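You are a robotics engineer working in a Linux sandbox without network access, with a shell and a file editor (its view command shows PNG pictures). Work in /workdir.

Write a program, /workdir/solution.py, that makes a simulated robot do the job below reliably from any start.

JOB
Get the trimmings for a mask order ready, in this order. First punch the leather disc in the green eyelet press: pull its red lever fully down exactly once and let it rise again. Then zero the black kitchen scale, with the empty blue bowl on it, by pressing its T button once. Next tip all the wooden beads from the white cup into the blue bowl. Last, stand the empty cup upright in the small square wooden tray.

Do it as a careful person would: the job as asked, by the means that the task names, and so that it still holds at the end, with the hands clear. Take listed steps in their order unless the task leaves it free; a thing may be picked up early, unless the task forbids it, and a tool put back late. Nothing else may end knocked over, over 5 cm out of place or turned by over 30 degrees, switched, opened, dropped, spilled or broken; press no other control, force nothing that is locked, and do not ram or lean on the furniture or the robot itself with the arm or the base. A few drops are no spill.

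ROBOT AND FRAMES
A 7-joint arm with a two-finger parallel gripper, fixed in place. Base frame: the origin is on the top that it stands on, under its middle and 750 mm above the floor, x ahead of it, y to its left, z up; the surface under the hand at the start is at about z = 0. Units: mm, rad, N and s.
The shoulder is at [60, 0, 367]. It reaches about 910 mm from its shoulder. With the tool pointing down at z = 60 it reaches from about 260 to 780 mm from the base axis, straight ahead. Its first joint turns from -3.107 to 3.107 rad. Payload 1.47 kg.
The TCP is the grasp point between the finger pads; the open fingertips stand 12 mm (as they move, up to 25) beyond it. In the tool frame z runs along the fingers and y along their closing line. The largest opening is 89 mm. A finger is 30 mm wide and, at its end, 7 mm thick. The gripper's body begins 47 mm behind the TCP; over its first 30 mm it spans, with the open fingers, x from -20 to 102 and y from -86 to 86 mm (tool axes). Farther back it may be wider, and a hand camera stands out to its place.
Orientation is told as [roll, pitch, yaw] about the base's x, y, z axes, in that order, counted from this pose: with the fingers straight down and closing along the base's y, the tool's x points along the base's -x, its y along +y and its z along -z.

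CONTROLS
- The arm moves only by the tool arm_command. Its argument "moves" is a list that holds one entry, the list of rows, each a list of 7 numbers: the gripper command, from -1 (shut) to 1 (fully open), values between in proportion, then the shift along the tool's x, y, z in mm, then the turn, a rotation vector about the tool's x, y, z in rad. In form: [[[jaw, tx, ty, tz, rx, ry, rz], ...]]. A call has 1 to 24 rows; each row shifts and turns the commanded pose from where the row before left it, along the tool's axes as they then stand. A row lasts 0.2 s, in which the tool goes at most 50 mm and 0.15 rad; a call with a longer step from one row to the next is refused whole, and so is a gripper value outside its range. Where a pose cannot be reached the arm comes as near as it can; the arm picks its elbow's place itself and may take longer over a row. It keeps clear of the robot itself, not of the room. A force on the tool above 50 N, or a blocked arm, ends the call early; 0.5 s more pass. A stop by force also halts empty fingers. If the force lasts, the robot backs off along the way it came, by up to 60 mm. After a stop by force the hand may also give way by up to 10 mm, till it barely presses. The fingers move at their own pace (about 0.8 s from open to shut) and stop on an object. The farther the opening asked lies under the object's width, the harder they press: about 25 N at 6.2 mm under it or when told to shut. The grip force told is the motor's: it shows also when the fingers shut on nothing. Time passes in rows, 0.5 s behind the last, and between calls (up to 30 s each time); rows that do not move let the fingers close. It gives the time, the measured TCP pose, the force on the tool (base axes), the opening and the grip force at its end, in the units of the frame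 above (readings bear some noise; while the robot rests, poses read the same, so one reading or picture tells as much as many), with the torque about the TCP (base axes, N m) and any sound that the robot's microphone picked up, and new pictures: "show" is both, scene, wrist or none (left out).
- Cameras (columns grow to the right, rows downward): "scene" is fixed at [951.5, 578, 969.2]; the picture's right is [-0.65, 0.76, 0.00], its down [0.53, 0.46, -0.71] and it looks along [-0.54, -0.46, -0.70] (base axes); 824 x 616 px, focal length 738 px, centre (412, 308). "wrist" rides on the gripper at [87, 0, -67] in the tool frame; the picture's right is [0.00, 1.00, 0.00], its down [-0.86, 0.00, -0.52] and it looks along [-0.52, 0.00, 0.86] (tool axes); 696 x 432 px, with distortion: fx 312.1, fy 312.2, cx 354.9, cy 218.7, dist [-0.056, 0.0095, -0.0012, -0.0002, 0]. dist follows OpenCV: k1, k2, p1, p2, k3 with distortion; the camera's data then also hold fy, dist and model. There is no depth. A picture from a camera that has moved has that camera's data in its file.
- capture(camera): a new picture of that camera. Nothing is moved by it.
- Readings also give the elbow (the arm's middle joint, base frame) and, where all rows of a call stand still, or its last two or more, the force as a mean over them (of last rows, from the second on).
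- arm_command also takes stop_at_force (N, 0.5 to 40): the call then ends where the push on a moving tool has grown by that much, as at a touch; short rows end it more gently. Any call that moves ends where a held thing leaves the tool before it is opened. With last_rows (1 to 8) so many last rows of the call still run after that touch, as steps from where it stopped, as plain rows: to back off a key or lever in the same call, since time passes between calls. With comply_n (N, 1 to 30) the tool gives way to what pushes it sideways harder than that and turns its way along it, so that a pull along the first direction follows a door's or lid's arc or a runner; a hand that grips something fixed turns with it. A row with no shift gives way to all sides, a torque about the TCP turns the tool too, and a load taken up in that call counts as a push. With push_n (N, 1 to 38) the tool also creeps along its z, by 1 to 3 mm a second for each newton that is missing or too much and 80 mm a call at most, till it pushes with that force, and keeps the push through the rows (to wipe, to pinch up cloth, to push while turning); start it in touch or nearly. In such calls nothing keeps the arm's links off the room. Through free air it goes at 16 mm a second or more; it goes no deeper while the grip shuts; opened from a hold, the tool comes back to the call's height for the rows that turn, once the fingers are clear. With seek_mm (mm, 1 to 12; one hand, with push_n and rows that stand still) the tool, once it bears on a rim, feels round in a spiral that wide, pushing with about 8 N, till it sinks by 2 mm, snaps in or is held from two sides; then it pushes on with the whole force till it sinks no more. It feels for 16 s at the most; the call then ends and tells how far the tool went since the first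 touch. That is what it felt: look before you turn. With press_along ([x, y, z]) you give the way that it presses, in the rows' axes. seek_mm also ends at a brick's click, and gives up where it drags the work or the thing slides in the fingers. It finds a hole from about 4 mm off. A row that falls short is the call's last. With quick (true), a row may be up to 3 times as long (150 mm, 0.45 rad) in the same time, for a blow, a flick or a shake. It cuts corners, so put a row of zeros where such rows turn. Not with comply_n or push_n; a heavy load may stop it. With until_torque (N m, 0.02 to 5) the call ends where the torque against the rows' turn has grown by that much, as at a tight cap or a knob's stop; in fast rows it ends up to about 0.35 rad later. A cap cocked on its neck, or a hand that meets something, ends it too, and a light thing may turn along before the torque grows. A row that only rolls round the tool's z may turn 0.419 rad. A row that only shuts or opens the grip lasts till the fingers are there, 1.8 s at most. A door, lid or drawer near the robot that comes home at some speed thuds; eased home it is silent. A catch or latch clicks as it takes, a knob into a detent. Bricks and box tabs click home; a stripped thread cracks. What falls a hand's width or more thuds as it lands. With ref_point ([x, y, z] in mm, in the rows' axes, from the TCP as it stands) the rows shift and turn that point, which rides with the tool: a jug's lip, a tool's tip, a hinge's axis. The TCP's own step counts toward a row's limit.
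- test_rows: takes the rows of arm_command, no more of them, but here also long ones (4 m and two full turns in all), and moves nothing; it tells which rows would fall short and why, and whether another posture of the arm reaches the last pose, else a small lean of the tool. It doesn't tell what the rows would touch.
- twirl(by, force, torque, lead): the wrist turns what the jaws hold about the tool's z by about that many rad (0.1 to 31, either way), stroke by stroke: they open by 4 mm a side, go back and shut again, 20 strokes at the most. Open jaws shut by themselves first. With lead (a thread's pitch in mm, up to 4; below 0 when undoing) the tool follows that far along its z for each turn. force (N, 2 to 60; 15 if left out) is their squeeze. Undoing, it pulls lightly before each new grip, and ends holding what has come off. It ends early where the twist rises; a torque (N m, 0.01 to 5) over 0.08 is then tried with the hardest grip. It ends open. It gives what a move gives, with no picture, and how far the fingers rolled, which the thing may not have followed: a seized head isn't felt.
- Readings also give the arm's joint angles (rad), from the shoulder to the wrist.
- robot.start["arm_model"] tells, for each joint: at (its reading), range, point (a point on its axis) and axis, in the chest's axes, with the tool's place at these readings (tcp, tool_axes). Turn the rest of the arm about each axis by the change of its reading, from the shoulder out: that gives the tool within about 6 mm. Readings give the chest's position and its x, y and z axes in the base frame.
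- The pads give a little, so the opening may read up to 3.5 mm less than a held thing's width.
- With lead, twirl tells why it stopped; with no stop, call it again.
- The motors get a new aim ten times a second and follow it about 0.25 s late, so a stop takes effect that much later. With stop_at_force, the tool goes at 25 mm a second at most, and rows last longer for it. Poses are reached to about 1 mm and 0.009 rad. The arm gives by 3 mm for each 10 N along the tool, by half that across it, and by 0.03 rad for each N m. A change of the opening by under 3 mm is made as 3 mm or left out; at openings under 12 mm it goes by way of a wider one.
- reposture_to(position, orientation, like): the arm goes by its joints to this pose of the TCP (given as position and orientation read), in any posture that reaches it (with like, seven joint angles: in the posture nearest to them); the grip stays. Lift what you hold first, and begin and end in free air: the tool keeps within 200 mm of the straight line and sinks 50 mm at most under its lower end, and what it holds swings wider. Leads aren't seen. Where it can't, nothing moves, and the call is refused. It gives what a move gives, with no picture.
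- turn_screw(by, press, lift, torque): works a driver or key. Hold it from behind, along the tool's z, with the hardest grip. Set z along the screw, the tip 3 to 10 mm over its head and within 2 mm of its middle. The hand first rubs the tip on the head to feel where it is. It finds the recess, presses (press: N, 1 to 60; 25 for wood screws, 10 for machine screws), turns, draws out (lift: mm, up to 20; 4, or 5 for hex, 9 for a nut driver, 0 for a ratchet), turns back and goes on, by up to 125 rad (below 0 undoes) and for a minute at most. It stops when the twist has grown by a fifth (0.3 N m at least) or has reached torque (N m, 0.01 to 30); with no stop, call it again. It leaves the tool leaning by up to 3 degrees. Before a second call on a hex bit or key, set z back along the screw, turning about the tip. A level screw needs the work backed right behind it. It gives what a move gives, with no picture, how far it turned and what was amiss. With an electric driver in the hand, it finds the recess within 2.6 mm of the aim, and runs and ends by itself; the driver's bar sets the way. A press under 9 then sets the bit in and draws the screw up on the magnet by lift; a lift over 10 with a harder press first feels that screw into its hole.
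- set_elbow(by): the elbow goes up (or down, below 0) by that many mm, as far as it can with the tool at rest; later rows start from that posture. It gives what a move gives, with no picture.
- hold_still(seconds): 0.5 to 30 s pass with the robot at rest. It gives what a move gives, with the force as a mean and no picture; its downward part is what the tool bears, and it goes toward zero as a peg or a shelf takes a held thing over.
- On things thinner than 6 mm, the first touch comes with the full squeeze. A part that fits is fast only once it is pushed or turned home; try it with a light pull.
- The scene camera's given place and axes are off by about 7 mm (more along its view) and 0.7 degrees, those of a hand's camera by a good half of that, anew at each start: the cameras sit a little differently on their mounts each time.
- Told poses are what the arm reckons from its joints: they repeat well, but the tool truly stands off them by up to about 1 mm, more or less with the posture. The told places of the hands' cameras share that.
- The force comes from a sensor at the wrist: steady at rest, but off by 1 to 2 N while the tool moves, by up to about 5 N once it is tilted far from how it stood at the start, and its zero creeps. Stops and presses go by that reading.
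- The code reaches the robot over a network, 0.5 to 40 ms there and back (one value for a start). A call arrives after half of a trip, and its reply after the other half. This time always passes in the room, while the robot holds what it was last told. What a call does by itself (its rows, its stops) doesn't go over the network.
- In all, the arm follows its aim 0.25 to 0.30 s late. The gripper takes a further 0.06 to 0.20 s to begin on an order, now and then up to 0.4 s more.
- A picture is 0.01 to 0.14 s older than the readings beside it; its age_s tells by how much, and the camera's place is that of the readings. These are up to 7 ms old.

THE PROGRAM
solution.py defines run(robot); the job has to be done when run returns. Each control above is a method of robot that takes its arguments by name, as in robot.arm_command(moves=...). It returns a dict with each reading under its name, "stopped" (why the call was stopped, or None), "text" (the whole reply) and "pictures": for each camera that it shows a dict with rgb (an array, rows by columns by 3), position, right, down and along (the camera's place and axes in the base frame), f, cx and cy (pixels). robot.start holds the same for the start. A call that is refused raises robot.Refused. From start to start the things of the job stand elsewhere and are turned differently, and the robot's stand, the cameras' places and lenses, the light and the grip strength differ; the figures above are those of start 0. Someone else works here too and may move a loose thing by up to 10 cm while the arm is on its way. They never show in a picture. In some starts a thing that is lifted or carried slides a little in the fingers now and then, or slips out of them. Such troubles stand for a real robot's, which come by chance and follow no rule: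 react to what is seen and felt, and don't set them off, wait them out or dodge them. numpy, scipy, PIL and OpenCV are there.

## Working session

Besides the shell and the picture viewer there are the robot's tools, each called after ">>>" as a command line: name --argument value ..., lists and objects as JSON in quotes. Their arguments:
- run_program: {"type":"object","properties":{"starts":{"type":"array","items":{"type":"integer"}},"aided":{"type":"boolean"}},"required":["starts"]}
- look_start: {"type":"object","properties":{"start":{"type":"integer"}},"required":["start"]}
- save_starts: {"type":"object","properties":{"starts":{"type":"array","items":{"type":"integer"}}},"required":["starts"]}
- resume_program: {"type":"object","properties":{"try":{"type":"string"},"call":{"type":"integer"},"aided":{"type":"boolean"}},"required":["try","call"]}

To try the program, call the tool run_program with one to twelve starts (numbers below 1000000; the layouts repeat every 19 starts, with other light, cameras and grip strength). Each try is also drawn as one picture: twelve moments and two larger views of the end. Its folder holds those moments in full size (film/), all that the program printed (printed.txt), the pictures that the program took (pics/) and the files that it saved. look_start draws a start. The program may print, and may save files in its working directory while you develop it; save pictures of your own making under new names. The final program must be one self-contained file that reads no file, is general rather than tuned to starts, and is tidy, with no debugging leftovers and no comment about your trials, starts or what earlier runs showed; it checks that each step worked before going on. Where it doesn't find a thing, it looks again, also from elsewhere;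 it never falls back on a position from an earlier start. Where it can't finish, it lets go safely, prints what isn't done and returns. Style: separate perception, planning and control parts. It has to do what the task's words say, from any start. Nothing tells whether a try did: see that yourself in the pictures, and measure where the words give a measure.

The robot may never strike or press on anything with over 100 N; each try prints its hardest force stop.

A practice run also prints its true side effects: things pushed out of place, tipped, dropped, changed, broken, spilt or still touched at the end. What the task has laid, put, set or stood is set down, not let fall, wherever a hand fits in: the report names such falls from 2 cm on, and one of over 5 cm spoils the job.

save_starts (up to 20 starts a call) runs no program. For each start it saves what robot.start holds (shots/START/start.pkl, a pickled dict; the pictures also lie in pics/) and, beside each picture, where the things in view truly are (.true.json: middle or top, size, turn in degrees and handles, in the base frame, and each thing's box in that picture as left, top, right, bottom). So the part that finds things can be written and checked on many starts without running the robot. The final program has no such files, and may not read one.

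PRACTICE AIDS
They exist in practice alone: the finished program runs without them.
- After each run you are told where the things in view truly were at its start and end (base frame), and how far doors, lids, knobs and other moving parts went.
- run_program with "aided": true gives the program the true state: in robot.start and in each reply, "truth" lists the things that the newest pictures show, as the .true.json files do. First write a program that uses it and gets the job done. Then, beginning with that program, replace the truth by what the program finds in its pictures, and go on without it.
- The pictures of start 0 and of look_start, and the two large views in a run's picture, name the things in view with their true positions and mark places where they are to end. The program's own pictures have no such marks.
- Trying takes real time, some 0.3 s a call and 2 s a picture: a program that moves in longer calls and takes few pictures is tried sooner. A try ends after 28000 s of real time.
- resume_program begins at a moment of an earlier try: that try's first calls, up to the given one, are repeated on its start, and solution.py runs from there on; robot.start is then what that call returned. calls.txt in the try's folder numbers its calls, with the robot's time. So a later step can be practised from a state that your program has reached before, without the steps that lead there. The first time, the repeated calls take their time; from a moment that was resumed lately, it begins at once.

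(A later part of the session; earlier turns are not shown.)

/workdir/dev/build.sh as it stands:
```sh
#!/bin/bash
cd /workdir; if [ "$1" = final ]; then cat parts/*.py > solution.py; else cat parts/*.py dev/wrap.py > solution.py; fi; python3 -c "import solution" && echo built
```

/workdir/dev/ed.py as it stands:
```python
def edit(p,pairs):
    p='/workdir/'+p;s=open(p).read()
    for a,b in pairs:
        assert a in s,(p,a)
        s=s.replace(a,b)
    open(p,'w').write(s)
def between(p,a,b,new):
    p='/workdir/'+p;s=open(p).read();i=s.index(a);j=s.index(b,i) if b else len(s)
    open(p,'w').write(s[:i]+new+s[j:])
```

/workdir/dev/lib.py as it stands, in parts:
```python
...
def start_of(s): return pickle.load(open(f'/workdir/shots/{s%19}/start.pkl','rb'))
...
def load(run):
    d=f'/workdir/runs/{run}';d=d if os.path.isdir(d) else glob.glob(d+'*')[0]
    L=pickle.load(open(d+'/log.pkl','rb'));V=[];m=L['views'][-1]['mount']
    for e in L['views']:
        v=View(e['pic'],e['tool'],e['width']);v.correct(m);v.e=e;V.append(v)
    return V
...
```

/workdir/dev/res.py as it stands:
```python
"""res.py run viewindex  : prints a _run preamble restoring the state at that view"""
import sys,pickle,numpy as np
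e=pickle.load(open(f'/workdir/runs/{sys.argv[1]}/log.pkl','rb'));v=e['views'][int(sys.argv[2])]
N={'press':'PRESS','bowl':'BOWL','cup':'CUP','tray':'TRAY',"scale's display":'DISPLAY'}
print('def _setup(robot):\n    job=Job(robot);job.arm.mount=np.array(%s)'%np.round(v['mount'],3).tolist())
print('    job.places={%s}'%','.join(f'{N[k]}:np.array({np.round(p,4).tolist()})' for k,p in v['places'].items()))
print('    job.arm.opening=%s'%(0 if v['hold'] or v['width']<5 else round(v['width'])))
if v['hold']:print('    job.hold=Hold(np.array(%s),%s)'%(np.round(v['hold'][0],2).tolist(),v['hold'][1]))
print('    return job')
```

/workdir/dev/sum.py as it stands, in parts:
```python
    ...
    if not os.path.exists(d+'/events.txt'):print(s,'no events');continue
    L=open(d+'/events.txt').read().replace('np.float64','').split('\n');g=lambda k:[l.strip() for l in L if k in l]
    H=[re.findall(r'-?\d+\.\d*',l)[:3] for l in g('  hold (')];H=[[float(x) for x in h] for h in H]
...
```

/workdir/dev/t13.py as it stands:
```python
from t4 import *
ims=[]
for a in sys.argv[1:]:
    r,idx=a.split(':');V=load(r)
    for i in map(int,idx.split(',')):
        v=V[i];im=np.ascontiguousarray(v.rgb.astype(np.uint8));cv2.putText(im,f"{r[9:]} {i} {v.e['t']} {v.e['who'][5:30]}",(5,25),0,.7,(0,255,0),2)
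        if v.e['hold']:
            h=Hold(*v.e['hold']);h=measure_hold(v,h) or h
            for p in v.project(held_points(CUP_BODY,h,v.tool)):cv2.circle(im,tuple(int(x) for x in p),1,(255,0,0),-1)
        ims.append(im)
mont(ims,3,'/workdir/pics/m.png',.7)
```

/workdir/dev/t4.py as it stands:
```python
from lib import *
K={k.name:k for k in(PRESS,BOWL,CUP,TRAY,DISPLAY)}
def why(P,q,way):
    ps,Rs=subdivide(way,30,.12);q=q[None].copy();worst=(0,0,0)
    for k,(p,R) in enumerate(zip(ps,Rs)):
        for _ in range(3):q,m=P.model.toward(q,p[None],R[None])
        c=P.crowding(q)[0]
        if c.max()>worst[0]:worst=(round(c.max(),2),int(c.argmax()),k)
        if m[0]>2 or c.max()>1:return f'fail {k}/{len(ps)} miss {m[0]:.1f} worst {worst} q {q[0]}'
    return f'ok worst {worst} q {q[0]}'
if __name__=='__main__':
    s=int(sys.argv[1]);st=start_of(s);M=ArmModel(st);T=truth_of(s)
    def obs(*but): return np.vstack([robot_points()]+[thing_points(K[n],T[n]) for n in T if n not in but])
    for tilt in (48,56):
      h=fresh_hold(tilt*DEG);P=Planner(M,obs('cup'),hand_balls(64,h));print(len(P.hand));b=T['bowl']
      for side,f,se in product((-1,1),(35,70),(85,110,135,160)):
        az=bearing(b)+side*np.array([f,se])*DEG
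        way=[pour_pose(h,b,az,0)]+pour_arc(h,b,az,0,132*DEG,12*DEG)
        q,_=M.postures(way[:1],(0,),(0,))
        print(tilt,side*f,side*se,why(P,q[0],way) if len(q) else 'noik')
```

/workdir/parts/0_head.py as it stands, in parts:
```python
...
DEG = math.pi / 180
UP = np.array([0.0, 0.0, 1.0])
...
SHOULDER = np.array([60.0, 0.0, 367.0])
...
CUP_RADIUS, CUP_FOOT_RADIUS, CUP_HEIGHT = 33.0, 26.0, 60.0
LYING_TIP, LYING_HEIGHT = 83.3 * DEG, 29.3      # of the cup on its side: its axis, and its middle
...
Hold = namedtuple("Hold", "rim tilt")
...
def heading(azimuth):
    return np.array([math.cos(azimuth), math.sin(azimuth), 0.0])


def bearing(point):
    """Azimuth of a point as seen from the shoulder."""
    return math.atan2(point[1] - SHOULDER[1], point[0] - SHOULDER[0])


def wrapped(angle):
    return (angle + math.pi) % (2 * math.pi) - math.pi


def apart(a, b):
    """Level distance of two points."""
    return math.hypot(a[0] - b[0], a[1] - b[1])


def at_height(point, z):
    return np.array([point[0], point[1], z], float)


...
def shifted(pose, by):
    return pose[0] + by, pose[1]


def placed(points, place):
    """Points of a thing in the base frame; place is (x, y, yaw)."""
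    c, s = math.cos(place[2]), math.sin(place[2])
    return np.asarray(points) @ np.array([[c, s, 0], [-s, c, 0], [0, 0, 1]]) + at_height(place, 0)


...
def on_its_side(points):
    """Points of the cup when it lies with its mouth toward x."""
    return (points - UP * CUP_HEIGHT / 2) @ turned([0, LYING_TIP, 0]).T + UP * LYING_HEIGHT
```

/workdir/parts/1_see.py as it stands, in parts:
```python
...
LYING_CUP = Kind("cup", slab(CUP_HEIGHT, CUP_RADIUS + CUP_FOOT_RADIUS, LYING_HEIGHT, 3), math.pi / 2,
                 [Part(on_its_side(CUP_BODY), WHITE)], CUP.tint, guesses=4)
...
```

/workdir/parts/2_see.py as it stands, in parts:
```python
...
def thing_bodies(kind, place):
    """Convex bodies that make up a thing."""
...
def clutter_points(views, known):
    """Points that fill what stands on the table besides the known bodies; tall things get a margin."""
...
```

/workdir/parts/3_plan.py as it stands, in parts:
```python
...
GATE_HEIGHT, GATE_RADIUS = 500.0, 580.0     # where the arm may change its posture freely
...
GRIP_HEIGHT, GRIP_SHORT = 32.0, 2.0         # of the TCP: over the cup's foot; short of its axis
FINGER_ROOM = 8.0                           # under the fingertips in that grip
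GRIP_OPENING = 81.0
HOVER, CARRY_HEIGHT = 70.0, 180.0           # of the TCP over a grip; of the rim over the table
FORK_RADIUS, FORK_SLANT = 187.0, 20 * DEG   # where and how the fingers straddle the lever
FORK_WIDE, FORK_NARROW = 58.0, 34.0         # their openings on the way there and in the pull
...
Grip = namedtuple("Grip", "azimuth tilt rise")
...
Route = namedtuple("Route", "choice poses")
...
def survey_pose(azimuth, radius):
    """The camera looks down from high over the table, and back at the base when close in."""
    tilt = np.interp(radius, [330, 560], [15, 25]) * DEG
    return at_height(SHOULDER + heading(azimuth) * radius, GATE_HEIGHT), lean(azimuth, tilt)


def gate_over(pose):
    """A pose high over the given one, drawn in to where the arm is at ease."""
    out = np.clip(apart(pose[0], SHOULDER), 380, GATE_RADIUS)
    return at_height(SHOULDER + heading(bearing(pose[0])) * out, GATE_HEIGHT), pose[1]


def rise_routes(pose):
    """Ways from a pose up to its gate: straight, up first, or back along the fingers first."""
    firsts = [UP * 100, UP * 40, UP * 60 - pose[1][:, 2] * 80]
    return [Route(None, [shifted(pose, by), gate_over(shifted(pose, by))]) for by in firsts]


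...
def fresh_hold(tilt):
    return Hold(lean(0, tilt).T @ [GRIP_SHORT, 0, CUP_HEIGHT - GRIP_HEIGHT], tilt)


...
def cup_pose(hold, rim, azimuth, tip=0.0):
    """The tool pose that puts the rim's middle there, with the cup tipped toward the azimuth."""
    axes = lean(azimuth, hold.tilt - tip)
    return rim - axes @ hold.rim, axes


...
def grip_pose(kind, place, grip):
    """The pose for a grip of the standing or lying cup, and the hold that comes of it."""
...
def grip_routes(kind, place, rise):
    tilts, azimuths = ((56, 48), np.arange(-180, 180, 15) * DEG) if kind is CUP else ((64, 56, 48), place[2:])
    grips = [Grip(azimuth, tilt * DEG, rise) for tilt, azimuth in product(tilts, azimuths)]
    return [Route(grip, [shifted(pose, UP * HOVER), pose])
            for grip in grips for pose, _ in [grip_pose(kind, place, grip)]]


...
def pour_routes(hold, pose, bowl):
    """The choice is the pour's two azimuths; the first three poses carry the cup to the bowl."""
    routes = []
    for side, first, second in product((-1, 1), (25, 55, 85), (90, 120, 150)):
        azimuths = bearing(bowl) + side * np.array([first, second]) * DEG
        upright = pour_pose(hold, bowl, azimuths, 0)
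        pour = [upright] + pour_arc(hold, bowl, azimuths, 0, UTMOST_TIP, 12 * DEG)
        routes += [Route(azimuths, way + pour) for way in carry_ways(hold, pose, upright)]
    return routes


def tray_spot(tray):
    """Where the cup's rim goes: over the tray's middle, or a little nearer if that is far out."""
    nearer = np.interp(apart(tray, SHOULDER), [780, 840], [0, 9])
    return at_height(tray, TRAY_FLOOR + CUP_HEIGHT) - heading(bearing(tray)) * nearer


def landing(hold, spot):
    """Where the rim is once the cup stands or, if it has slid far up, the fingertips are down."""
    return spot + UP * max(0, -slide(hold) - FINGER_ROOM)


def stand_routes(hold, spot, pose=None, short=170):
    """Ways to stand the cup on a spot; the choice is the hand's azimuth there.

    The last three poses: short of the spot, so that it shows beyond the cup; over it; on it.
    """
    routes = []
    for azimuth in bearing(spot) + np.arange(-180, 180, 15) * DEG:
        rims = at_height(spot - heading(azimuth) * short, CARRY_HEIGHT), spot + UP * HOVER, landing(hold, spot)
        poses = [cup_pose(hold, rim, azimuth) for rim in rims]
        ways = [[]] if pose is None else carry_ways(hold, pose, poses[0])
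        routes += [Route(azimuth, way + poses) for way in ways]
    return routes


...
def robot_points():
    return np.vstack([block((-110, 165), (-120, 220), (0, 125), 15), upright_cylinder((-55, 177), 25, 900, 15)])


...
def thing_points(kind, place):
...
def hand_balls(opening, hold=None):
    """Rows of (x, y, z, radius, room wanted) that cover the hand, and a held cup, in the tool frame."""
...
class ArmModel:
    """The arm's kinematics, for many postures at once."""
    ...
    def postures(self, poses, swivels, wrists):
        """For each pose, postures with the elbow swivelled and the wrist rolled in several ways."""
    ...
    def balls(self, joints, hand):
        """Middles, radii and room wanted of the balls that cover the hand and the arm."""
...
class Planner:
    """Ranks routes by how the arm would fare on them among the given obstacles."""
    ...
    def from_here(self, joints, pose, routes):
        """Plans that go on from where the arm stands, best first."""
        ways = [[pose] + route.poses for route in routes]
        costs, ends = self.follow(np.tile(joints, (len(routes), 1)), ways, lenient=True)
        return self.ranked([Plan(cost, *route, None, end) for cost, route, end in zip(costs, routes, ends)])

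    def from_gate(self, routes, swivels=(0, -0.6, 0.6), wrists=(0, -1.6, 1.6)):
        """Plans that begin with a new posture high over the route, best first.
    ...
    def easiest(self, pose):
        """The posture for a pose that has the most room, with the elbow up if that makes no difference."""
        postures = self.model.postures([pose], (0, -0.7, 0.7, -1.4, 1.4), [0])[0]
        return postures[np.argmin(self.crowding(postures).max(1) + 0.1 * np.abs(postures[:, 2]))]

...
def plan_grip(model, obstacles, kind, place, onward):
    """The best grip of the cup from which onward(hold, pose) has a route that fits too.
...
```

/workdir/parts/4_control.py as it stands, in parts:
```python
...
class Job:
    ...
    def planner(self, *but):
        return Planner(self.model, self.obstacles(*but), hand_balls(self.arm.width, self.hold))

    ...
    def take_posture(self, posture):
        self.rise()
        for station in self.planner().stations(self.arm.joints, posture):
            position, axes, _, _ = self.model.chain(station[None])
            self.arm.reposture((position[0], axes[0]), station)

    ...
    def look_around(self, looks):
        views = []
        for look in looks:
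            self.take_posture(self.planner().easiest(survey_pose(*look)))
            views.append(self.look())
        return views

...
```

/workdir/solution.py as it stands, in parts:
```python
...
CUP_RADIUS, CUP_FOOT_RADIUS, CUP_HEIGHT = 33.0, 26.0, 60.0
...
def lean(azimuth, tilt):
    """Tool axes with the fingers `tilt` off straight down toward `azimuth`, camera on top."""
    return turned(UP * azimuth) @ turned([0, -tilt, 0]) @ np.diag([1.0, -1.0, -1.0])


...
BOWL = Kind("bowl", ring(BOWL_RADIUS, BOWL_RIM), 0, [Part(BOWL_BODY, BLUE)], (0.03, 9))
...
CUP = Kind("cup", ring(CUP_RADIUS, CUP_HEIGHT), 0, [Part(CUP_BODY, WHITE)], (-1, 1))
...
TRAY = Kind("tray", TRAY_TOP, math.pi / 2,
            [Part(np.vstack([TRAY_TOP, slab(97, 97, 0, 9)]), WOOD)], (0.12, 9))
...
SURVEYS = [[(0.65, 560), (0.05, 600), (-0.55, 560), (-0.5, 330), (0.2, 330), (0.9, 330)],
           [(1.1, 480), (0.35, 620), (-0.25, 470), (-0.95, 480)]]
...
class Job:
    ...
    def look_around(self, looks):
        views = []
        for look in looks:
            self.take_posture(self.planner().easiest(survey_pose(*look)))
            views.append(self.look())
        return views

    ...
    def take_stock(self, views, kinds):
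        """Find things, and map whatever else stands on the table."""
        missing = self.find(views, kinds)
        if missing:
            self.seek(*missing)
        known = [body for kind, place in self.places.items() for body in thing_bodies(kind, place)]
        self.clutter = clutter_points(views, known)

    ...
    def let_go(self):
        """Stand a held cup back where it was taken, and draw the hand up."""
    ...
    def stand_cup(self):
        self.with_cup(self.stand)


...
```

```bash
cd /workdir; grep -n "LYING" parts/*.py | cut -c1-140; awk 'length>120' parts/*.py; python3 -c "import solution; print('ok')"; grep -n "left the tool" runs/025_start403/calls.txt | cut -c1-200; sed -n '1,3p' runs/025_start403/calls.txt | cut -c1-200; tail -70 runs/025_start403/calls.txt | head -20 | cut -c1-120; cat dev/wrap.py | grep -n "_pg" 
```

```text
parts/0_head.py:48:LYING_TIP, LYING_HEIGHT = 83.3 * DEG, 29.3      # of the cup on its side: its axis, and its middle
parts/0_head.py:146:    return (points - UP * CUP_HEIGHT / 2) @ turned([0, LYING_TIP, 0]).T + UP * LYING_HEIGHT
parts/1_see.py:41:LYING_CUP = Kind("cup", slab(CUP_HEIGHT, CUP_RADIUS + CUP_FOOT_RADIUS, LYING_HEIGHT, 3), math.pi / 2,
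parts/2_see.py:16:    lying = search(views, LYING_CUP, least=max(support, 0.75)) if support < 0.85 else None
parts/2_see.py:17:    return (CUP, place) if lying is None else (LYING_CUP, lying)
parts/3_plan.py:181:        rim, azimuth, tip = placed(on_its_side(UP * CUP_HEIGHT), place), place[2], LYING_TIP
parts/4_control.py:121:        return LYING_CUP if LYING_CUP in self.places else CUP
parts/4_control.py:175:        if kind in (CUP, LYING_CUP):
parts/4_control.py:511:        if self.cup is LYING_CUP:
ok
1 1.4 s reposture_to
2 2.8 s reposture_to
3 4.2 s reposture_to
183 331.1 s arm_command
184 333.7 s arm_command
185 335.2 s reposture_to
186 336.7 s reposture_to
187 338.1 s reposture_to
188 339.7 s reposture_to
189 341.1 s reposture_to
190 341.1 s capture
191 343.4 s reposture_to
192 343.4 s capture
193 344.9 s reposture_to
194 344.9 s capture
195 347.3 s reposture_to
196 349.7 s reposture_to
197 351.9 s reposture_to
198 353.2 s reposture_to
199 353.2 s capture
200 355.7 s reposture_to
201 357.5 s reposture_to
202 359.2 s reposture_to
54:_pg=plan_grip
56:    t=_tm.process_time();p=_pg(*a);_say('  grip plan',None if p is None else (round(p.cost,2),np.array(p.choice)/DEG,p.posture,p.end),round(_tm.process_time()-t,1));return p
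```

```bash
cd /workdir; dev/build.sh; (echo; python3 dev/res.py 025_start403 47; cat <<'E'
def _run(robot):
    job=_setup(robot)
    job.take_stock(job.look_around(SURVEYS[0]),(BOWL,CUP,TRAY))
    job.stand_cup();job.let_go()
E
) >> solution.py; tail -12 solution.py | cut -c1-200
```

```text
built
    except Exception:_say(_tb.format_exc());print(_tb.format_exc()[-600:])
    _pk.dump(dict(views=_LOG,clutter=_J[0].clutter),open('log.pkl','wb'));open('events.txt','w').write('\n'.join(_EV)+'\n')

def _setup(robot):
    job=Job(robot);job.arm.mount=np.array([0.065, 0.796, -3.366, -3.76, -1.133, -8.42])
    job.places={PRESS:np.array([409.8051, 368.0251, 5.4816]),BOWL:np.array([695.0383, 125.9897, 0.0886]),DISPLAY:np.array([767.2718, 53.0211, 5.4924]),CUP:np.array([536.1449, 207.5961, -0.0059]),TRAY:
    job.arm.opening=89
    return job
def _run(robot):
    job=_setup(robot)
    job.take_stock(job.look_around(SURVEYS[0]),(BOWL,CUP,TRAY))
    job.stand_cup();job.let_go()
```

>>> resume_program --try "025_start403" --call 184

```text
start 403: the program ran to its end; ended at 599 s after 154 calls; force stops 0; side effects: bead cup tipped; picture: runs/027_start403/film.png
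truly, at the start (base frame, mm): press lever middle [421.0, 357.0, 224.0], turned to -0.0 degrees (shut 0.0, open 65.0); kitchen scale tare button middle [807.0, 91.0, 19.0], slid to -0.0 (shut 0.0, open 2.0); bead cup middle [535.0, 210.0, 30.0], turned -175.0 degrees; sorting bowl middle [694.0, 126.0, 41.0], turned 45.0 degrees; wooden tray top [795.0, -316.0, 4.0], turned 62.0 degrees
truly, at the end (base frame, mm): press lever middle [421.0, 357.0, 224.0], turned to -0.0 degrees (shut 0.0, open 65.0); kitchen scale tare button middle [807.0, 91.0, 19.0], slid to -0.0 (shut 0.0, open 2.0); bead cup middle [661.0, -265.0, 29.0], turned 90.0 degrees; sorting bowl middle [694.0, 126.0, 41.0], turned 45.0 degrees; wooden tray top [795.0, -316.0, 4.0], turned 62.0 degrees
truly, parts that move: press lever turns from 0 (shut) to 65 (open) degrees: -0 at the start, -0 to 65 on the way, -0 at the end; kitchen scale tare button slides from 0 (shut) to 2 (open) mm: -0 at the start, -0 to 1.4 on the way, -0 at the end; press ram slides from 0 (shut) to 24 (open) mm: -0 at the start, -0 to 23.5 on the way, -0 at the end; roll of sticky tape turns from 0 (shut) to 360 (open) degrees: 0 at the start, 0 to 0 on the way, 0 at the end; zero key slides from 0 (shut) to 2 (open) mm: -0 at the start, -0 to -0 on the way, -0 at the end; count key slides from 0 (shut) to 2 (open) mm: -0 at the start, -0 to -0 on the way, -0 at the end
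Trying again: no clear way to the cup.
Trying again: no clear way to the cup.
Trying again: no clear way to the cup.
Trying again: no clear way to the cup.
s(pose))
    ~~~~~~~~~~~~~^^^^^^^^^^^^^^^^^^^^^^^^^^^^^^^^^^^^^^
  File "solution.py", line 1508, in take_cup
    plan = plan_grip(self.model, self.obstacles(self.cup), self.cup, self.places[self.cup], onward)
  File "solution.py", line 1734, in plan_grip
    t=_tm.process_time();p=_pg(*a);_say('  grip plan',None if p is None else (round(p.cost,2),np.array(p.choice)/DEG,p.posture,p.end),round(_tm.process_time()-t,1));return p
                           ~~~^^^^
  File "solution.py", line 1108, in plan_grip
    raise Setback("no clear way to the cup")
<run_path>.Setback: no clear way to the cup
```

```bash
cd /workdir/dev; cat > t52.py <<'E'
from t4 import *
K['cup']=LYING_CUP
L=pickle.load(open('/workdir/runs/027_start403/log.pkl','rb'));cl=L['clutter'];pl=L['views'][-1]['places'];M=ArmModel(start_of(403));print(pl['cup'])
obs=np.vstack([robot_points(),cl]+[thing_points(K[n],pl[n]) for n in pl if n!='cup'])
P=Planner(M,obs,hand_balls(81))
for r in grip_routes(LYING_CUP,pl['cup'],0):
    q,_=M.postures(r.poses[-1:],(0,-.6,.6),(0,-1.6,1.6));print(np.array(r.choice)/DEG,len(q),r.poses[-1][0],r.poses[-1][1][:,2])
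    for x in q[:3]:print('   ',x,why(P,x,r.poses[::-1]+[gate_over(r.poses[0])]))
print(M.limits)
E
python3 t52.py
```

```text
[ 660.94 -263.88    0.03]
[ 1.63 64.    0.  ] 0 [ 662.69 -263.83   31.52] [-0.33 -0.01 -0.94]
[ 1.63 56.    0.  ] 0 [ 662.69 -263.83   31.52] [-0.46 -0.01 -0.89]
[ 1.63 48.    0.  ] 0 [ 662.69 -263.83   31.52] [-0.58 -0.02 -0.82]
[[-3.05 -2.02 -3.05 -0.05 -3.05 -1.66 -3.05]
 [ 3.05  2.06  3.05  3.16  3.05  3.11  3.05]]
```

```bash
cd /workdir/dev; python3 - <<'E'
from ed import *
between('parts/3_plan.py','def grip_pose','def carry_ways','''def grip_pose(kind, place, grip):
    """The pose for a grip of the standing or lying cup, and the hold that comes of it.

    The lying cup is taken nearer its rim, which keeps a flat hand off the table when it is stood up.
    """
    if kind is CUP:
        rim = at_height(place, CUP_HEIGHT)
        pose = cup_pose(fresh_hold(grip.tilt), rim, grip.azimuth)
    else:
        rim, beyond = placed(on_its_side(np.outer([CUP_HEIGHT, CUP_HEIGHT + 11], UP)), place)
        pose = cup_pose(fresh_hold(grip.tilt), beyond, place[2], LYING_TIP)
    pose = shifted(pose, UP * grip.rise)
    return pose, Hold((rim - pose[0]) @ pose[1], grip.tilt)


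def grip_routes(kind, place, rise):
    tilts, azimuths = ((56, 48), np.arange(-180, 180, 15) * DEG) if kind is CUP else ((73, 64, 54), place[2:])
    grips = [Grip(azimuth, tilt * DEG, rise) for tilt, azimuth in product(tilts, azimuths)]
    return [Route(grip, [shifted(pose, UP * HOVER), pose])
            for grip in grips for pose, _ in [grip_pose(kind, place, grip)]]


''')
E
cat > t53.py <<'E'
from t4 import *
rng=np.random.default_rng(int(sys.argv[1]));N=int(sys.argv[2])
runs=['024_start330','024_start321','024_start344','020_start209','023_start289','024_start336','024_start315','020_start204']
data=[]
for run in runs:
    V=load(run);s=int(run.split('start')[1]);pl=[v.e['places'] for v in V if 'approach_lever' in v.e['who']][0]
    cl=clutter_points(V[:7],[b for n,p in pl.items() for b in thing_bodies(K[n],p)]);data.append((run,s,pl,cl))
for i in range(N):
    run,s,pl,cl=data[i%len(data)];M=ArmModel(start_of(s))
    ob=lambda *but:np.vstack([robot_points(),cl]+[thing_points(K[n],pl[n]) for n in pl if n not in but]);low=cKDTree(ob('cup')[:,:2])
    while 1:
        c=pl['tray']+heading(rng.uniform(0,6.3))*rng.uniform(90,230)
        if low.query(c[:2])[0]>38 and apart(c,SHOULDER)<apart(pl['tray'],SHOULDER)+30:break
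    c[2]=rng.uniform(-3.14,3.14)
    msg=f"{run[4:]} r {np.hypot(*c[:2]):.0f} mouth {wrapped(c[2]-bearing(c))/DEG:.0f} gap {low.query(c[:2])[0]:.0f}"
    try:g=plan_grip(M,ob('cup'),LYING_CUP,c,lambda h,p:rise_routes(p))
    except Setback:
        print(msg,'NOGRIP',[len(M.postures(r.poses[-1:],(0,-.6,.6),(0,-1.6,1.6))[0]) for r in grip_routes(LYING_CUP,c,0)],flush=True);continue
    p,h=grip_pose(LYING_CUP,c,g.choice)
    P=Planner(M,ob('cup','tray'),hand_balls(62,h));st=P.from_here(g.end,p,stand_routes(h,tray_spot(pl['tray']),p))
    sg=st or P.from_gate(stand_routes(h,tray_spot(pl['tray'])))
    print(msg,f"grip {g.cost:.1f}",round(g.choice.tilt/DEG),g.choice.rise,'stand',('direct' if st else 'gate'),f"{sg[0].cost:.1f}" if sg else 'NOSTAND',flush=True)
E
(OMP_NUM_THREADS=1 python3 -W ignore t53.py 0 24 > o0 &  OMP_NUM_THREADS=1 python3 -W ignore t53.py 1 24 > o1; wait); cat o0 o1 | sort -k3n
```

```text
start321 r 366 mouth 32 gap 77 grip 0.2 54 0 stand gate 0.3
start321 r 392 mouth -120 gap 97 NOGRIP [6, 6, 8]
start321 r 402 mouth 4 gap 80 grip 0.2 73 0 stand gate 0.5
start321 r 458 mouth 93 gap 53 NOGRIP [9, 9, 9]
start330 r 459 mouth -92 gap 47 grip 0.3 73 0 stand gate 0.5
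start336 r 500 mouth -35 gap 83 grip 0.2 73 0 stand direct 17.2
start321 r 505 mouth 38 gap 68 grip 0.2 73 0 stand gate 0.5
start209 r 527 mouth 178 gap 86 grip 0.9 73 0 stand gate 0.4
start330 r 529 mouth 161 gap 59 grip 0.3 73 0 stand gate 0.5
start321 r 553 mouth -178 gap 54 grip 5.3 73 0 stand gate 0.5
start336 r 563 mouth 130 gap 88 grip 0.2 73 0 stand direct 9.7
start209 r 589 mouth -133 gap 38 grip 0.2 73 0 stand gate 0.4
start209 r 597 mouth -180 gap 43 grip 1.6 73 0 stand gate 0.4
start330 r 601 mouth 22 gap 161 NOGRIP [9, 9, 9]
start330 r 619 mouth -131 gap 70 grip 0.2 73 0 stand gate 0.5
start336 r 622 mouth -54 gap 64 NOGRIP [9, 9, 9]
start330 r 623 mouth 161 gap 127 grip 0.3 73 0 stand gate 0.5
start204 r 629 mouth -132 gap 74 grip 0.2 73 0 stand gate 0.4
start336 r 637 mouth 48 gap 60 NOGRIP [9, 9, 9]
start289 r 643 mouth -90 gap 60 grip 0.2 73 0 stand direct 8.4
start330 r 643 mouth 68 gap 87 grip 1.9 73 0 stand direct 10.9
start289 r 647 mouth 40 gap 63 NOGRIP [9, 9, 9]
start344 r 669 mouth 84 gap 95 grip 0.2 73 0 stand direct 7.3
start336 r 671 mouth 158 gap 50 grip 2.5 64 0 stand gate 0.3
start336 r 672 mouth -9 gap 151 NOGRIP [9, 0, 0]
start209 r 673 mouth 110 gap 89 grip 0.2 73 0 stand gate 0.4
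start204 r 678 mouth -124 gap 74 grip 0.2 73 0 stand gate 0.4
start204 r 682 mouth 18 gap 70 NOGRIP [9, 0, 0]
start209 r 707 mouth -86 gap 138 grip 0.2 73 0 stand direct 13.5
start204 r 711 mouth 62 gap 62 NOGRIP [9, 9, 0]
start204 r 715 mouth 103 gap 130 grip 0.2 73 0 stand gate 0.4
start204 r 716 mouth 60 gap 45 NOGRIP [9, 9, 0]
start209 r 730 mouth -38 gap 107 NOGRIP [0, 0, 0]
start289 r 735 mouth -176 gap 83 grip 0.6 73 0 stand gate 0.5
start315 r 743 mouth 125 gap 98 grip 0.2 73 0 stand gate 0.5
start344 r 753 mouth 70 gap 39 grip 1.2 73 0 stand direct 7.8
start344 r 755 mouth 173 gap 165 grip 0.5 73 0 stand gate 0.8
start315 r 763 mouth -173 gap 44 grip 0.5 73 0 stand gate 0.5
start344 r 768 mouth 58 gap 122 NOGRIP [0, 0, 0]
start315 r 811 mouth -19 gap 43 NOGRIP [0, 0, 0]
start344 r 816 mouth -119 gap 150 grip 0.2 54 0 stand gate 0.3
start289 r 818 mouth 72 gap 154 NOGRIP [0, 0, 0]
start315 r 819 mouth 60 gap 44 NOGRIP [0, 0, 0]
start315 r 830 mouth -91 gap 148 NOGRIP [0, 0, 0]
start289 r 835 mouth 166 gap 98 grip 0.5 64 0 stand gate 0.4
start344 r 845 mouth 7 gap 56 NOGRIP [0, 0, 0]
start289 r 870 mouth 104 gap 128 NOGRIP [0, 0, 0]
start315 r 898 mouth -89 gap 85 NOGRIP [0, 0, 0]
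```

```bash
cd /workdir/dev; python3 - <<'E'
from ed import *
between('parts/3_plan.py','def gate_over','def rise_routes','''def gate_over(pose):
    """A pose high over the given one, drawn in to where the arm is at ease: further, if the wrist leans out."""
    outward = heading(bearing(pose[0]))
    leaning = max(0, -pose[1][:, 2] @ outward)
    out = min(max(apart(pose[0], SHOULDER), 380), GATE_RADIUS - 400 * leaning)
    return at_height(SHOULDER + outward * out, GATE_HEIGHT), pose[1]


''')
E
(OMP_NUM_THREADS=1 python3 -W ignore t53.py 0 24 > o0 &  OMP_NUM_THREADS=1 python3 -W ignore t53.py 1 24 > o1; wait); cat o0 o1 | sort -k3n | grep NO; python3 t52.py | cut -c1-150 | head -6
```

```text
start321 r 392 mouth -120 gap 97 NOGRIP [6, 6, 8]
start321 r 458 mouth 93 gap 53 NOGRIP [9, 9, 9]
start209 r 730 mouth -38 gap 107 NOGRIP [0, 0, 0]
start344 r 768 mouth 58 gap 122 NOGRIP [0, 0, 0]
start315 r 811 mouth -19 gap 43 NOGRIP [0, 0, 0]
start289 r 818 mouth 72 gap 154 NOGRIP [0, 0, 0]
start315 r 819 mouth 60 gap 44 NOGRIP [0, 0, 0]
start315 r 830 mouth -91 gap 148 NOGRIP [0, 0, 0]
start344 r 845 mouth 7 gap 56 NOGRIP [0, 0, 0]
start289 r 870 mouth 104 gap 128 NOGRIP [0, 0, 0]
start315 r 898 mouth -89 gap 85 NOGRIP [0, 0, 0]
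[ 660.94 -263.88    0.03]
[ 1.63 73.    0.  ] 9 [ 673.61 -263.52   32.8 ] [-0.18 -0.01 -0.98]
    [-0.37  1.32 -0.04  0.76 -0.04  1.22 -0.39] ok worst (0, 0, 0) q [-0.34  0.38 -0.05  1.02 -0.06  1.91 -0.43]
    [-0.62  1.41  0.64  0.73 -0.74  1.33 -0.18] ok worst (0, 0, 0) q [-0.92  0.5   0.93  1.   -0.44  1.98 -0.2 ]
    [-0.12  1.43 -0.72  0.73  0.68  1.32 -0.61] ok worst (0, 0, 0) q [ 0.24  0.54 -1.05  1.01  0.36  1.95 -0.68]
[ 1.63 64.    0.  ] 0 [ 673.61 -263.52   32.8 ] [-0.33 -0.01 -0.94]
```

```bash
cd /workdir; dev/build.sh; (echo; python3 dev/res.py 025_start403 47; cat <<'E'
def _run(robot):
    job=_setup(robot)
    job.take_stock(job.look_around(SURVEYS[0]),(BOWL,CUP,TRAY))
    job.stand_cup();job.let_go()
E
) >> solution.py
```

```text
built
```

>>> resume_program --try "025_start403" --call 184

```text
start 403: the program ran to its end; ended at 427 s after 60 calls; force stops 0; side effects: bead cup tipped; bead cup is still touched; picture: runs/028_start403/film.png
truly, at the start (base frame, mm): press lever middle [421.0, 357.0, 224.0], turned to -0.0 degrees (shut 0.0, open 65.0); kitchen scale tare button middle [807.0, 91.0, 19.0], slid to -0.0 (shut 0.0, open 2.0); bead cup middle [535.0, 210.0, 30.0], turned -175.0 degrees; sorting bowl middle [694.0, 126.0, 41.0], turned 45.0 degrees; wooden tray top [795.0, -316.0, 4.0], turned 62.0 degrees
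truly, at the end (base frame, mm): press lever middle [421.0, 357.0, 224.0], turned to -0.0 degrees (shut 0.0, open 65.0); kitchen scale tare button middle [807.0, 91.0, 19.0], slid to -0.0 (shut 0.0, open 2.0); bead cup middle [409.0, -13.0, 492.0], turned 82.0 degrees; sorting bowl middle [694.0, 126.0, 41.0], turned 45.0 degrees; wooden tray top [795.0, -316.0, 4.0], turned 62.0 degrees
truly, parts that move: press lever turns from 0 (shut) to 65 (open) degrees: -0 at the start, -0 to -0 on the way, -0 at the end; kitchen scale tare button slides from 0 (shut) to 2 (open) mm: -0 at the start, -0 to -0 on the way, -0 at the end; press ram slides from 0 (shut) to 24 (open) mm: -0 at the start, -0 to -0 on the way, -0 at the end; zero key slides from 0 (shut) to 2 (open) mm: -0 at the start, -0 to -0 on the way, -0 at the end; count key slides from 0 (shut) to 2 (open) mm: -0 at the start, -0 to -0 on the way, -0 at the end
Trying again: it found no way there; nothing moved.
ion.py", line 1668, in stand_cup
    self.with_cup(self.stand)
    ~~~~~~~~~~~~~^^^^^^^^^^^^
  File "solution.py", line 1571, in with_cup
    self.let_go()
    ~~~~~~~~~~~^^
  File "solution.py", line 1559, in let_go
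    if not self.set_down(spot, self.carry_to(spot, 0)):
                               ~~~~~~~~~~~~~^^^^^^^^^
  File "solution.py", line 1533, in carry_to
    self.enter(best(plans, "to stand the cup"))
               ~~~~^^^^^^^^^^^^^^^^^^^^^^^^^^^
  File "solution.py", line 1221, in best
    raise Setback(f"no clear way {what}")
<run_path>.Setback: no clear way to stand the cup
```

```bash
cd /workdir; sed -E 's/<with_cup.*(tip_beads|stand_cup)//; s/ q \[[^]]*\]//; s/np.float64//g' runs/028_start403/events.txt | sed -n '/grip plan/,$p' | grep -v repost | cut -c1-150 | head -50; cd dev; python3 t13.py 028_start403:6,7,8,9,10,11
```

```text
  grip plan ((0.17), array([ 0.41, 73.  ,  0.  ]), array([-0.34,  0.37, -0.04,  1.02, -0.06,  1.91, -0.4 ]), array([-0.37,  1.32, -0.03,  0.76, -0.04,
  move go<enter<take_cup<stand t 382.4 p [ 675.3 -264.3  104.5] F [-0.1, 0.2, 0.4] w 80.8   
  view 6 look<look<close_on_cup<take_cup<stand
  note cup [ 661.53 -265.04    0.02]
  move go<close_on_cup<take_cup<stand t 384.4 p [ 676.2 -264.9   78. ] F [0.0, 0.2, 0.7] w 80.8   
  view 7 look<look<close_on_cup<take_cup<stand
  note cup [ 661.38 -264.96    0.03]
  move go<close_on_cup<take_cup<stand t 385.4 p [ 676.2 -264.9   78.2] F [-0.2, 0.2, 0.7] w 80.8   
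  move touch<close_on_cup<take_cup<stand t 387.8 p [ 676.1 -264.8   34.1] F [0.0, 0.3, 0.5] w 80.8 {'stop_at_force': 8}  
  view 8 look<close_on_cup<take_cup<stand
  hold (array([ 4.26,  0.4 , 12.13]), 73.0)
  plan from_here<from_here<carry_to<stand 0 of 72 None
  view 9 look<look<carry_to<stand
  hold (array([ 4.08, -0.25, 11.99]), 73.0)
  beads False
  plan from_gate<carry_to<stand 27 of 41 ((0.4), (21.90372871711489), array([-0.88,  0.07, -0.07,  1.9 ,  1.38,  1.24, -1.9 ]), array([-0.62,  1.49,  
  plan from_here<from_here<rise<take_posture<enter<carry_to<stand 2 of 3 ((9.61), (0.0), None, array([-0.33,  0.38, -0.06,  1.02, -0.05,  1.91, -0.43]
  move go<rise<take_posture<enter<carry_to<stand t 394.0 p [ 533.8 -204.8  500. ] F [0.0, 0.3, 0.4] w 63.6   
  move go<enter<carry_to<stand t 402.3 p [ 629.8 -375.5  169.5] F [-0.1, -0.2, 0.4] w 63.6   
  view 10 look<look<stand
  hold (array([ 1.54, -0.54, 16.13]), 73.0)
  plan from_here<from_here<rise<take_posture<look_around<seek<stand 3 of 3 ((0.11), (0.0), None, array([-0.94,  0.14, -0.14,  1.81,  1.35,  1.38, -1.9
  move go<rise<take_posture<look_around<seek<stand t 405.4 p [ 509.8 -365.4  500.9] F [-0.2, -0.5, 0.2] w 63.6   
  view 11 look<look<look_around<seek<stand
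  hold (array([ 1.79, -0.25, 21.02]), 73.0)
  view 12 look<look<look_around<seek<stand
  hold (array([ 2.66, -0.08, 27.99]), 73.0)
  view 13 look<look<look_around<seek<stand
  hold (array([ 3.31, -0.01, 30.34]), 73.0)
  view 14 look<look<look_around<seek<stand
  hold (array([ 3.67, -0.11, 29.13]), 73.0)
SETBACK it found no way there; nothing moved
  plan from_here<from_here<carry_to<let_go 0 of 72 None
  view 15 look<look<carry_to<let_go
  hold (array([ 4.28, -0.44, 29.46]), 73.0)
  beads False
  plan from_gate<carry_to<let_go 0 of 71 None
SETBACK no clear way to stand the cup
Traceback (most recent call last):
Refused: it found no way there; nothing moved

The above exception was the direct cause of the following exception:
```

View /workdir/pics/m.png

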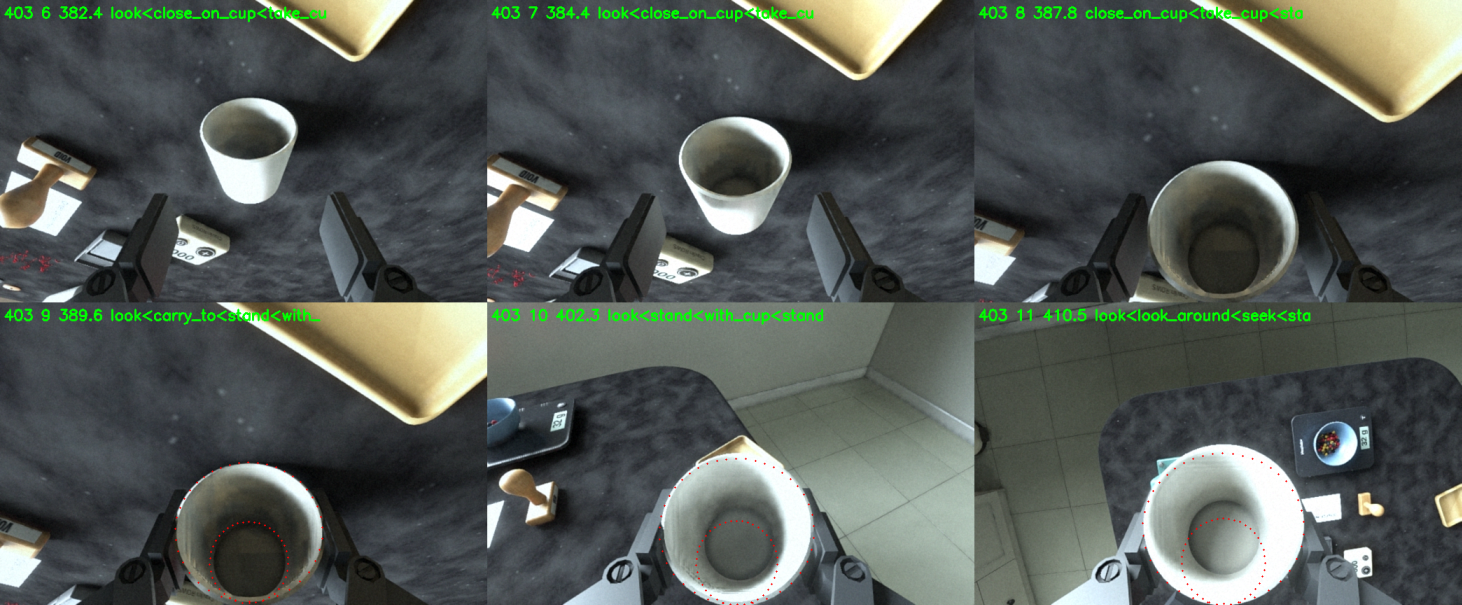

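```bash
cd /workdir; grep -E "repost" runs/028_start403/events.txt | sed -n '1,40p' | cut -c1-130 | tail -32 | awk 'NR<=14 || NR>20'; grep "  hold" runs/026_start403/events.txt | cut -c15-42 | tr '\n' ' '; cd dev; python3 t13.py 028_start403:12,13,14 025_start403:43,44,45
```

```text
  repost dt 1.5 p [ 552.1 -245.1  500.4] q [-0.46 -0.02  0.08  1.69 -0.24  1.14  0.17] dq 0.57
  repost dt 2.4 p [564.2 -50.  500.2] q [-1.52  0.35  1.53  1.53 -0.01  1.47  0.29] dq 0.04
  repost dt 1.4 p [ 487.5 -109.9  500.1] q [-2.    0.73  2.12  1.83 -0.44  1.46  0.48] dq 0.01
  repost dt 1.5 p [ 349.3 -158.2  500.1] q [-2.46  0.99  2.56  2.16 -0.67  1.64  0.66] dq 0.04
  repost dt 1.6 p [405.5 -12.3 500.4] q [-1.75  0.51  2.2   1.73 -0.46  1.98  0.53] dq 0.05
  repost dt 1.8 p [533.1  29.5 500.4] q [-1.18 -0.01  1.37  1.57 -0.26  1.58  0.34] dq 0.05
  repost dt 1.6 p [510.   44.3 500.7] q [-0.44 -0.17  0.6   1.74 -0.15  1.46  0.16] dq 0.02
  repost dt 1.5 p [522.8  93.3 538.1] q [ 0.18 -0.19  0.02  1.72  0.    1.35 -0.  ] dq 0.02
  repost dt 1.4 p [383.   65.6 499.7] q [ 0.18 -0.69  0.01  2.22  0.01  1.35 -0.01] dq 0.02
  repost dt 1.3 p [341.1 173.3 499.9] q [ 0.54 -0.69  0.01  2.22  0.    1.35 -0.  ] dq 0.01
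  repost dt 1.1 p [264.6 258.7 500.4] q [ 0.87 -0.69  0.02  2.21  0.02  1.36 -0.01] dq 0.03
  repost dt 2.3 p [473.3 101.8 535.4] q [ 0.26 -0.16 -0.01  1.62 -0.02  1.63 -0.2 ] dq 0.0
  repost dt 2.3 p [ 532.6 -201.9  500.2] q [-0.33  0.38 -0.06  1.02 -0.05  1.91 -0.41] dq 0.02
  repost dt 1.7 p [ 568.9 -126.8  499.4] q [-0.53  0.26  0.01  1.33  0.61  1.72 -0.92] dq 0.03
  repost dt 2.5 p [ 622.2 -143.7  500.6] q [ 0.06  0.02 -0.31  1.68  0.02  1.01 -0.01] dq 0.22
  repost dt 2.2 p [ 537.7 -292.7  500.5] q [-0.47 -0.05 -0.07  1.76 -0.01  1.    0.01] dq 0.08
  repost dt 1.9 p [ 543.  -247.6  499.9] q [-0.4  -0.02  0.02  1.69 -0.27  1.18  0.17] dq 0.58
  repost dt 2.6 p [558.3 -38.5 500.1] q [-1.47  0.34  1.49  1.51  0.01  1.52  0.3 ] dq 0.03
  repost dt 1.5 p [ 489.  -106.5  500.5] q [-1.99  0.73  2.11  1.82 -0.43  1.46  0.48] dq 0.01
  repost dt 1.3 p [ 349.5 -158.2  499.8] q [-2.44  1.    2.55  2.16 -0.67  1.65  0.67] dq 0.06
  repost dt 2.1 p [409.4 -11.4 500.6] q [-1.74  0.5   2.2   1.73 -0.48  1.97  0.53] dq 0.05
  repost dt 0.0 p [409.4 -11.4 500.6] q [-1.74  0.5   2.2   1.73 -0.48  1.97  0.53] dq 0.89
  File "solution.py", line 1191, in reposture
    self.reading = self.robot.reposture_to(position=pose[0].tolist(), orientation=orientation.tolist(),
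    self.arm.reposture((position[0], axes[0]), station)
  File "solution.py", line 1194, in reposture
[ 1.24,  0.58, 28.41]), 56.0 [ 1.35, -0.25, 28.36]), 56.0 [ 1.61, -0.08, 28.3 ]), 56.0 [ 1.93, -0.08, 28.21]), 56.0 [ 2.68,  0.03, 28.73]), 56.0 [ 2.75, -0.01, 29.25]), 56.0 [ 1.88, -0.54, 29.16]), 56.0 [ 2.44,  0.06, 28.48]), 56.0 [ 4.15, -0.04, 32.88]), 56.0 [ 5.76,  0.24, 36.18]), 56.0 [ 7.65, -0.06, 40.33]), 56.0 [ 7.93,  0.07, 40.46]), 56.0 
```

View /workdir/pics/m.png

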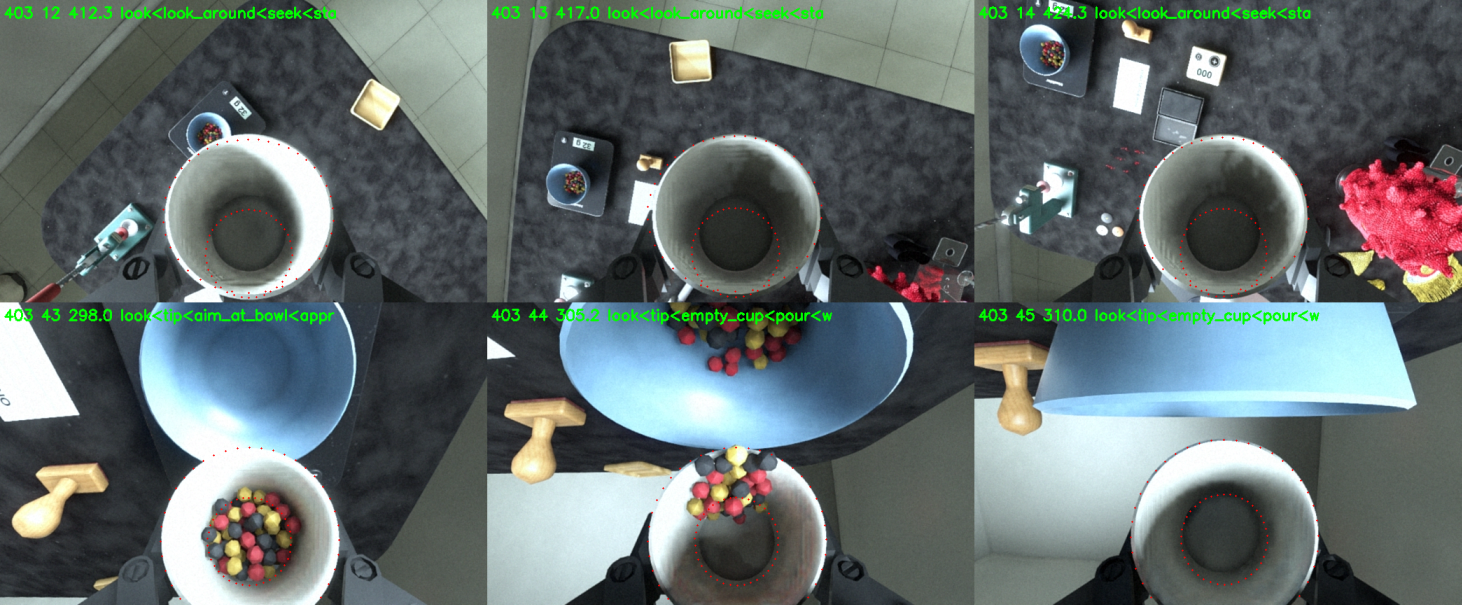

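```bash
cd /workdir/dev; python3 - <<'E'
from ed import *
between('parts/3_plan.py','def grip_pose','def grip_routes','''def grip_pose(kind, place, grip):
    """The pose for a grip of the standing or lying cup, and the hold that comes of it."""
    if kind is CUP:
        rim, azimuth, tip = at_height(place, CUP_HEIGHT), grip.azimuth, 0
    else:
        rim, azimuth, tip = placed(on_its_side(UP * CUP_HEIGHT), place), place[2], LYING_TIP
    pose = shifted(cup_pose(fresh_hold(grip.tilt), rim, azimuth, tip), UP * grip.rise)
    return pose, Hold((rim - pose[0]) @ pose[1], grip.tilt)


''')
between('parts/3_plan.py','def landing','def stand_routes','''def landing(hold, spot):
    """Where the rim is once the cup stands or, if it sits too high in the fingers, the hand is down."""
    (position, axes), balls = cup_pose(hold, UP * CUP_HEIGHT, 0), hand_balls(2 * CUP_FOOT_RADIUS)
    lowest = position[2] + np.min(balls[:, :3] @ axes[2] - balls[:, 3])
    return spot + UP * max(0, 2.5 - lowest)


''')
edit('parts/3_plan.py',[
('''FINGER_ROOM = 8.0                           # under the fingertips in that grip
GRIP_OPENING = 81.0
''','''GRIP_OPENING = 81.0
STANDING_TILTS, LYING_TILTS = np.array([56, 48]) * DEG, np.array([73, 64, 54]) * DEG
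'''),
('''    tilts, azimuths = ((56, 48), np.arange(-180, 180, 15) * DEG) if kind is CUP else ((73, 64, 54), place[2:])
    grips = [Grip(azimuth, tilt * DEG, rise) for tilt, azimuth in product(tilts, azimuths)]
''','''    tilts, azimuths = (STANDING_TILTS, np.arange(-180, 180, 15) * DEG) if kind is CUP else (LYING_TILTS, place[2:])
    grips = [Grip(azimuth, tilt, rise) for tilt, azimuth in product(tilts, azimuths)]
'''),
('''    routes = []
    for azimuth in bearing(spot) + np.arange(-180, 180, 15) * DEG:
        rims = at_height(spot - heading(azimuth) * short, CARRY_HEIGHT), spot + UP * HOVER, landing(hold, spot)
        poses = [cup_pose(hold, rim, azimuth) for rim in rims]
''','''    routes, nod = [], max(0, hold.tilt - STANDING_TILTS.max())
    for azimuth in bearing(spot) + np.arange(-180, 180, 15) * DEG:
        poses = [cup_pose(hold, at_height(spot - heading(azimuth) * short, CARRY_HEIGHT), azimuth, nod)]
        poses += [cup_pose(hold, rim, azimuth) for rim in (spot + UP * HOVER, landing(hold, spot))]
'''),
])
edit('parts/4_control.py',[
('''        views = []
        for look in looks:
            self.take_posture(self.planner().easiest(survey_pose(*look)))
            views.append(self.look())
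''','''        """A view from each place; with the cup in the hand, not from those close to the arm's base."""
        views = []
        for azimuth, radius in looks:
            if self.hold is None or radius > 400:
                self.take_posture(self.planner().easiest(survey_pose(azimuth, radius)))
                views.append(self.look())
'''),
])
E
python3 - <<'E'
from t4 import *
for t in (48,56,64,73):
    for s in (0,8,15):
        h=fresh_hold(t*DEG);h=Hold(h.rim+UP@lean(0,h.tilt)*s,h.tilt);print(t,s,round(landing(h,UP*0)[2],1),end=' | ')
E
echo; (OMP_NUM_THREADS=1 python3 -W ignore t53.py 0 24 > o0 &  OMP_NUM_THREADS=1 python3 -W ignore t53.py 1 24 > o1; wait); cat o0 o1 | sort -k3n | grep -c NOGRIP; grep NOSTAND o0 o1
cd /workdir; dev/build.sh; awk 'length>120' parts/*.py; (echo; python3 dev/res.py 025_start403 47; cat <<'E'
def _run(robot):
    job=_setup(robot)
    job.take_stock(job.look_around(SURVEYS[0]),(BOWL,CUP,TRAY))
    job.stand_cup();job.let_go()
E
) >> solution.py
```

```text
48 0 0.0 | 48 8 1.5 | 48 15 8.5 | 56 0 0.0 | 56 8 0.7 | 56 15 7.7 | 64 0 0.0 | 64 8 0.0 | 64 15 6.6 | 73 0 4.2 | 73 8 12.2 | 73 15 19.2 | 
9
built
```

>>> resume_program --try "025_start403" --call 184

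```text
start 403: the program ran to its end; ended at 651 s after 175 calls; force stops 0; side effects: bead cup tipped; picture: runs/029_start403/film.png
truly, at the start (base frame, mm): press lever middle [421.0, 357.0, 224.0], turned to -0.0 degrees (shut 0.0, open 65.0); kitchen scale tare button middle [807.0, 91.0, 19.0], slid to -0.0 (shut 0.0, open 2.0); bead cup middle [535.0, 210.0, 30.0], turned -175.0 degrees; sorting bowl middle [694.0, 126.0, 41.0], turned 45.0 degrees; wooden tray top [795.0, -316.0, 4.0], turned 62.0 degrees
truly, at the end (base frame, mm): press lever middle [421.0, 357.0, 224.0], turned to -0.0 degrees (shut 0.0, open 65.0); kitchen scale tare button middle [807.0, 91.0, 19.0], slid to -0.0 (shut 0.0, open 2.0); bead cup middle [711.0, -287.0, 29.0], turned 131.0 degrees; sorting bowl middle [694.0, 126.0, 41.0], turned 45.0 degrees; wooden tray top [796.0, -316.0, 4.0], turned 62.0 degrees
truly, parts that move: press lever turns from 0 (shut) to 65 (open) degrees: -0 at the start, -0 to -0 on the way, -0 at the end; kitchen scale tare button slides from 0 (shut) to 2 (open) mm: -0 at the start, -0 to -0 on the way, -0 at the end; press ram slides from 0 (shut) to 24 (open) mm: -0 at the start, -0 to -0 on the way, -0 at the end; zero key slides from 0 (shut) to 2 (open) mm: -0 at the start, -0 to -0 on the way, -0 at the end; count key slides from 0 (shut) to 2 (open) mm: -0 at the start, -0 to -0 on the way, -0 at the end
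Trying again: stopped in row 6: the held thing left the tool; the commanded pose is now the measured one.
Trying again: no clear way to the cup.
Trying again: no clear way to the cup.
Trying again: no clear way to the cup.
s(pose))
    ~~~~~~~~~~~~~^^^^^^^^^^^^^^^^^^^^^^^^^^^^^^^^^^^^^^
  File "solution.py", line 1514, in take_cup
    plan = plan_grip(self.model, self.obstacles(self.cup), self.cup, self.places[self.cup], onward)
  File "solution.py", line 1740, in plan_grip
    t=_tm.process_time();p=_pg(*a);_say('  grip plan',None if p is None else (round(p.cost,2),np.array(p.choice)/DEG,p.posture,p.end),round(_tm.process_time()-t,1));return p
                           ~~~^^^^
  File "solution.py", line 1112, in plan_grip
    raise Setback("no clear way to the cup")
<run_path>.Setback: no clear way to the cup
```

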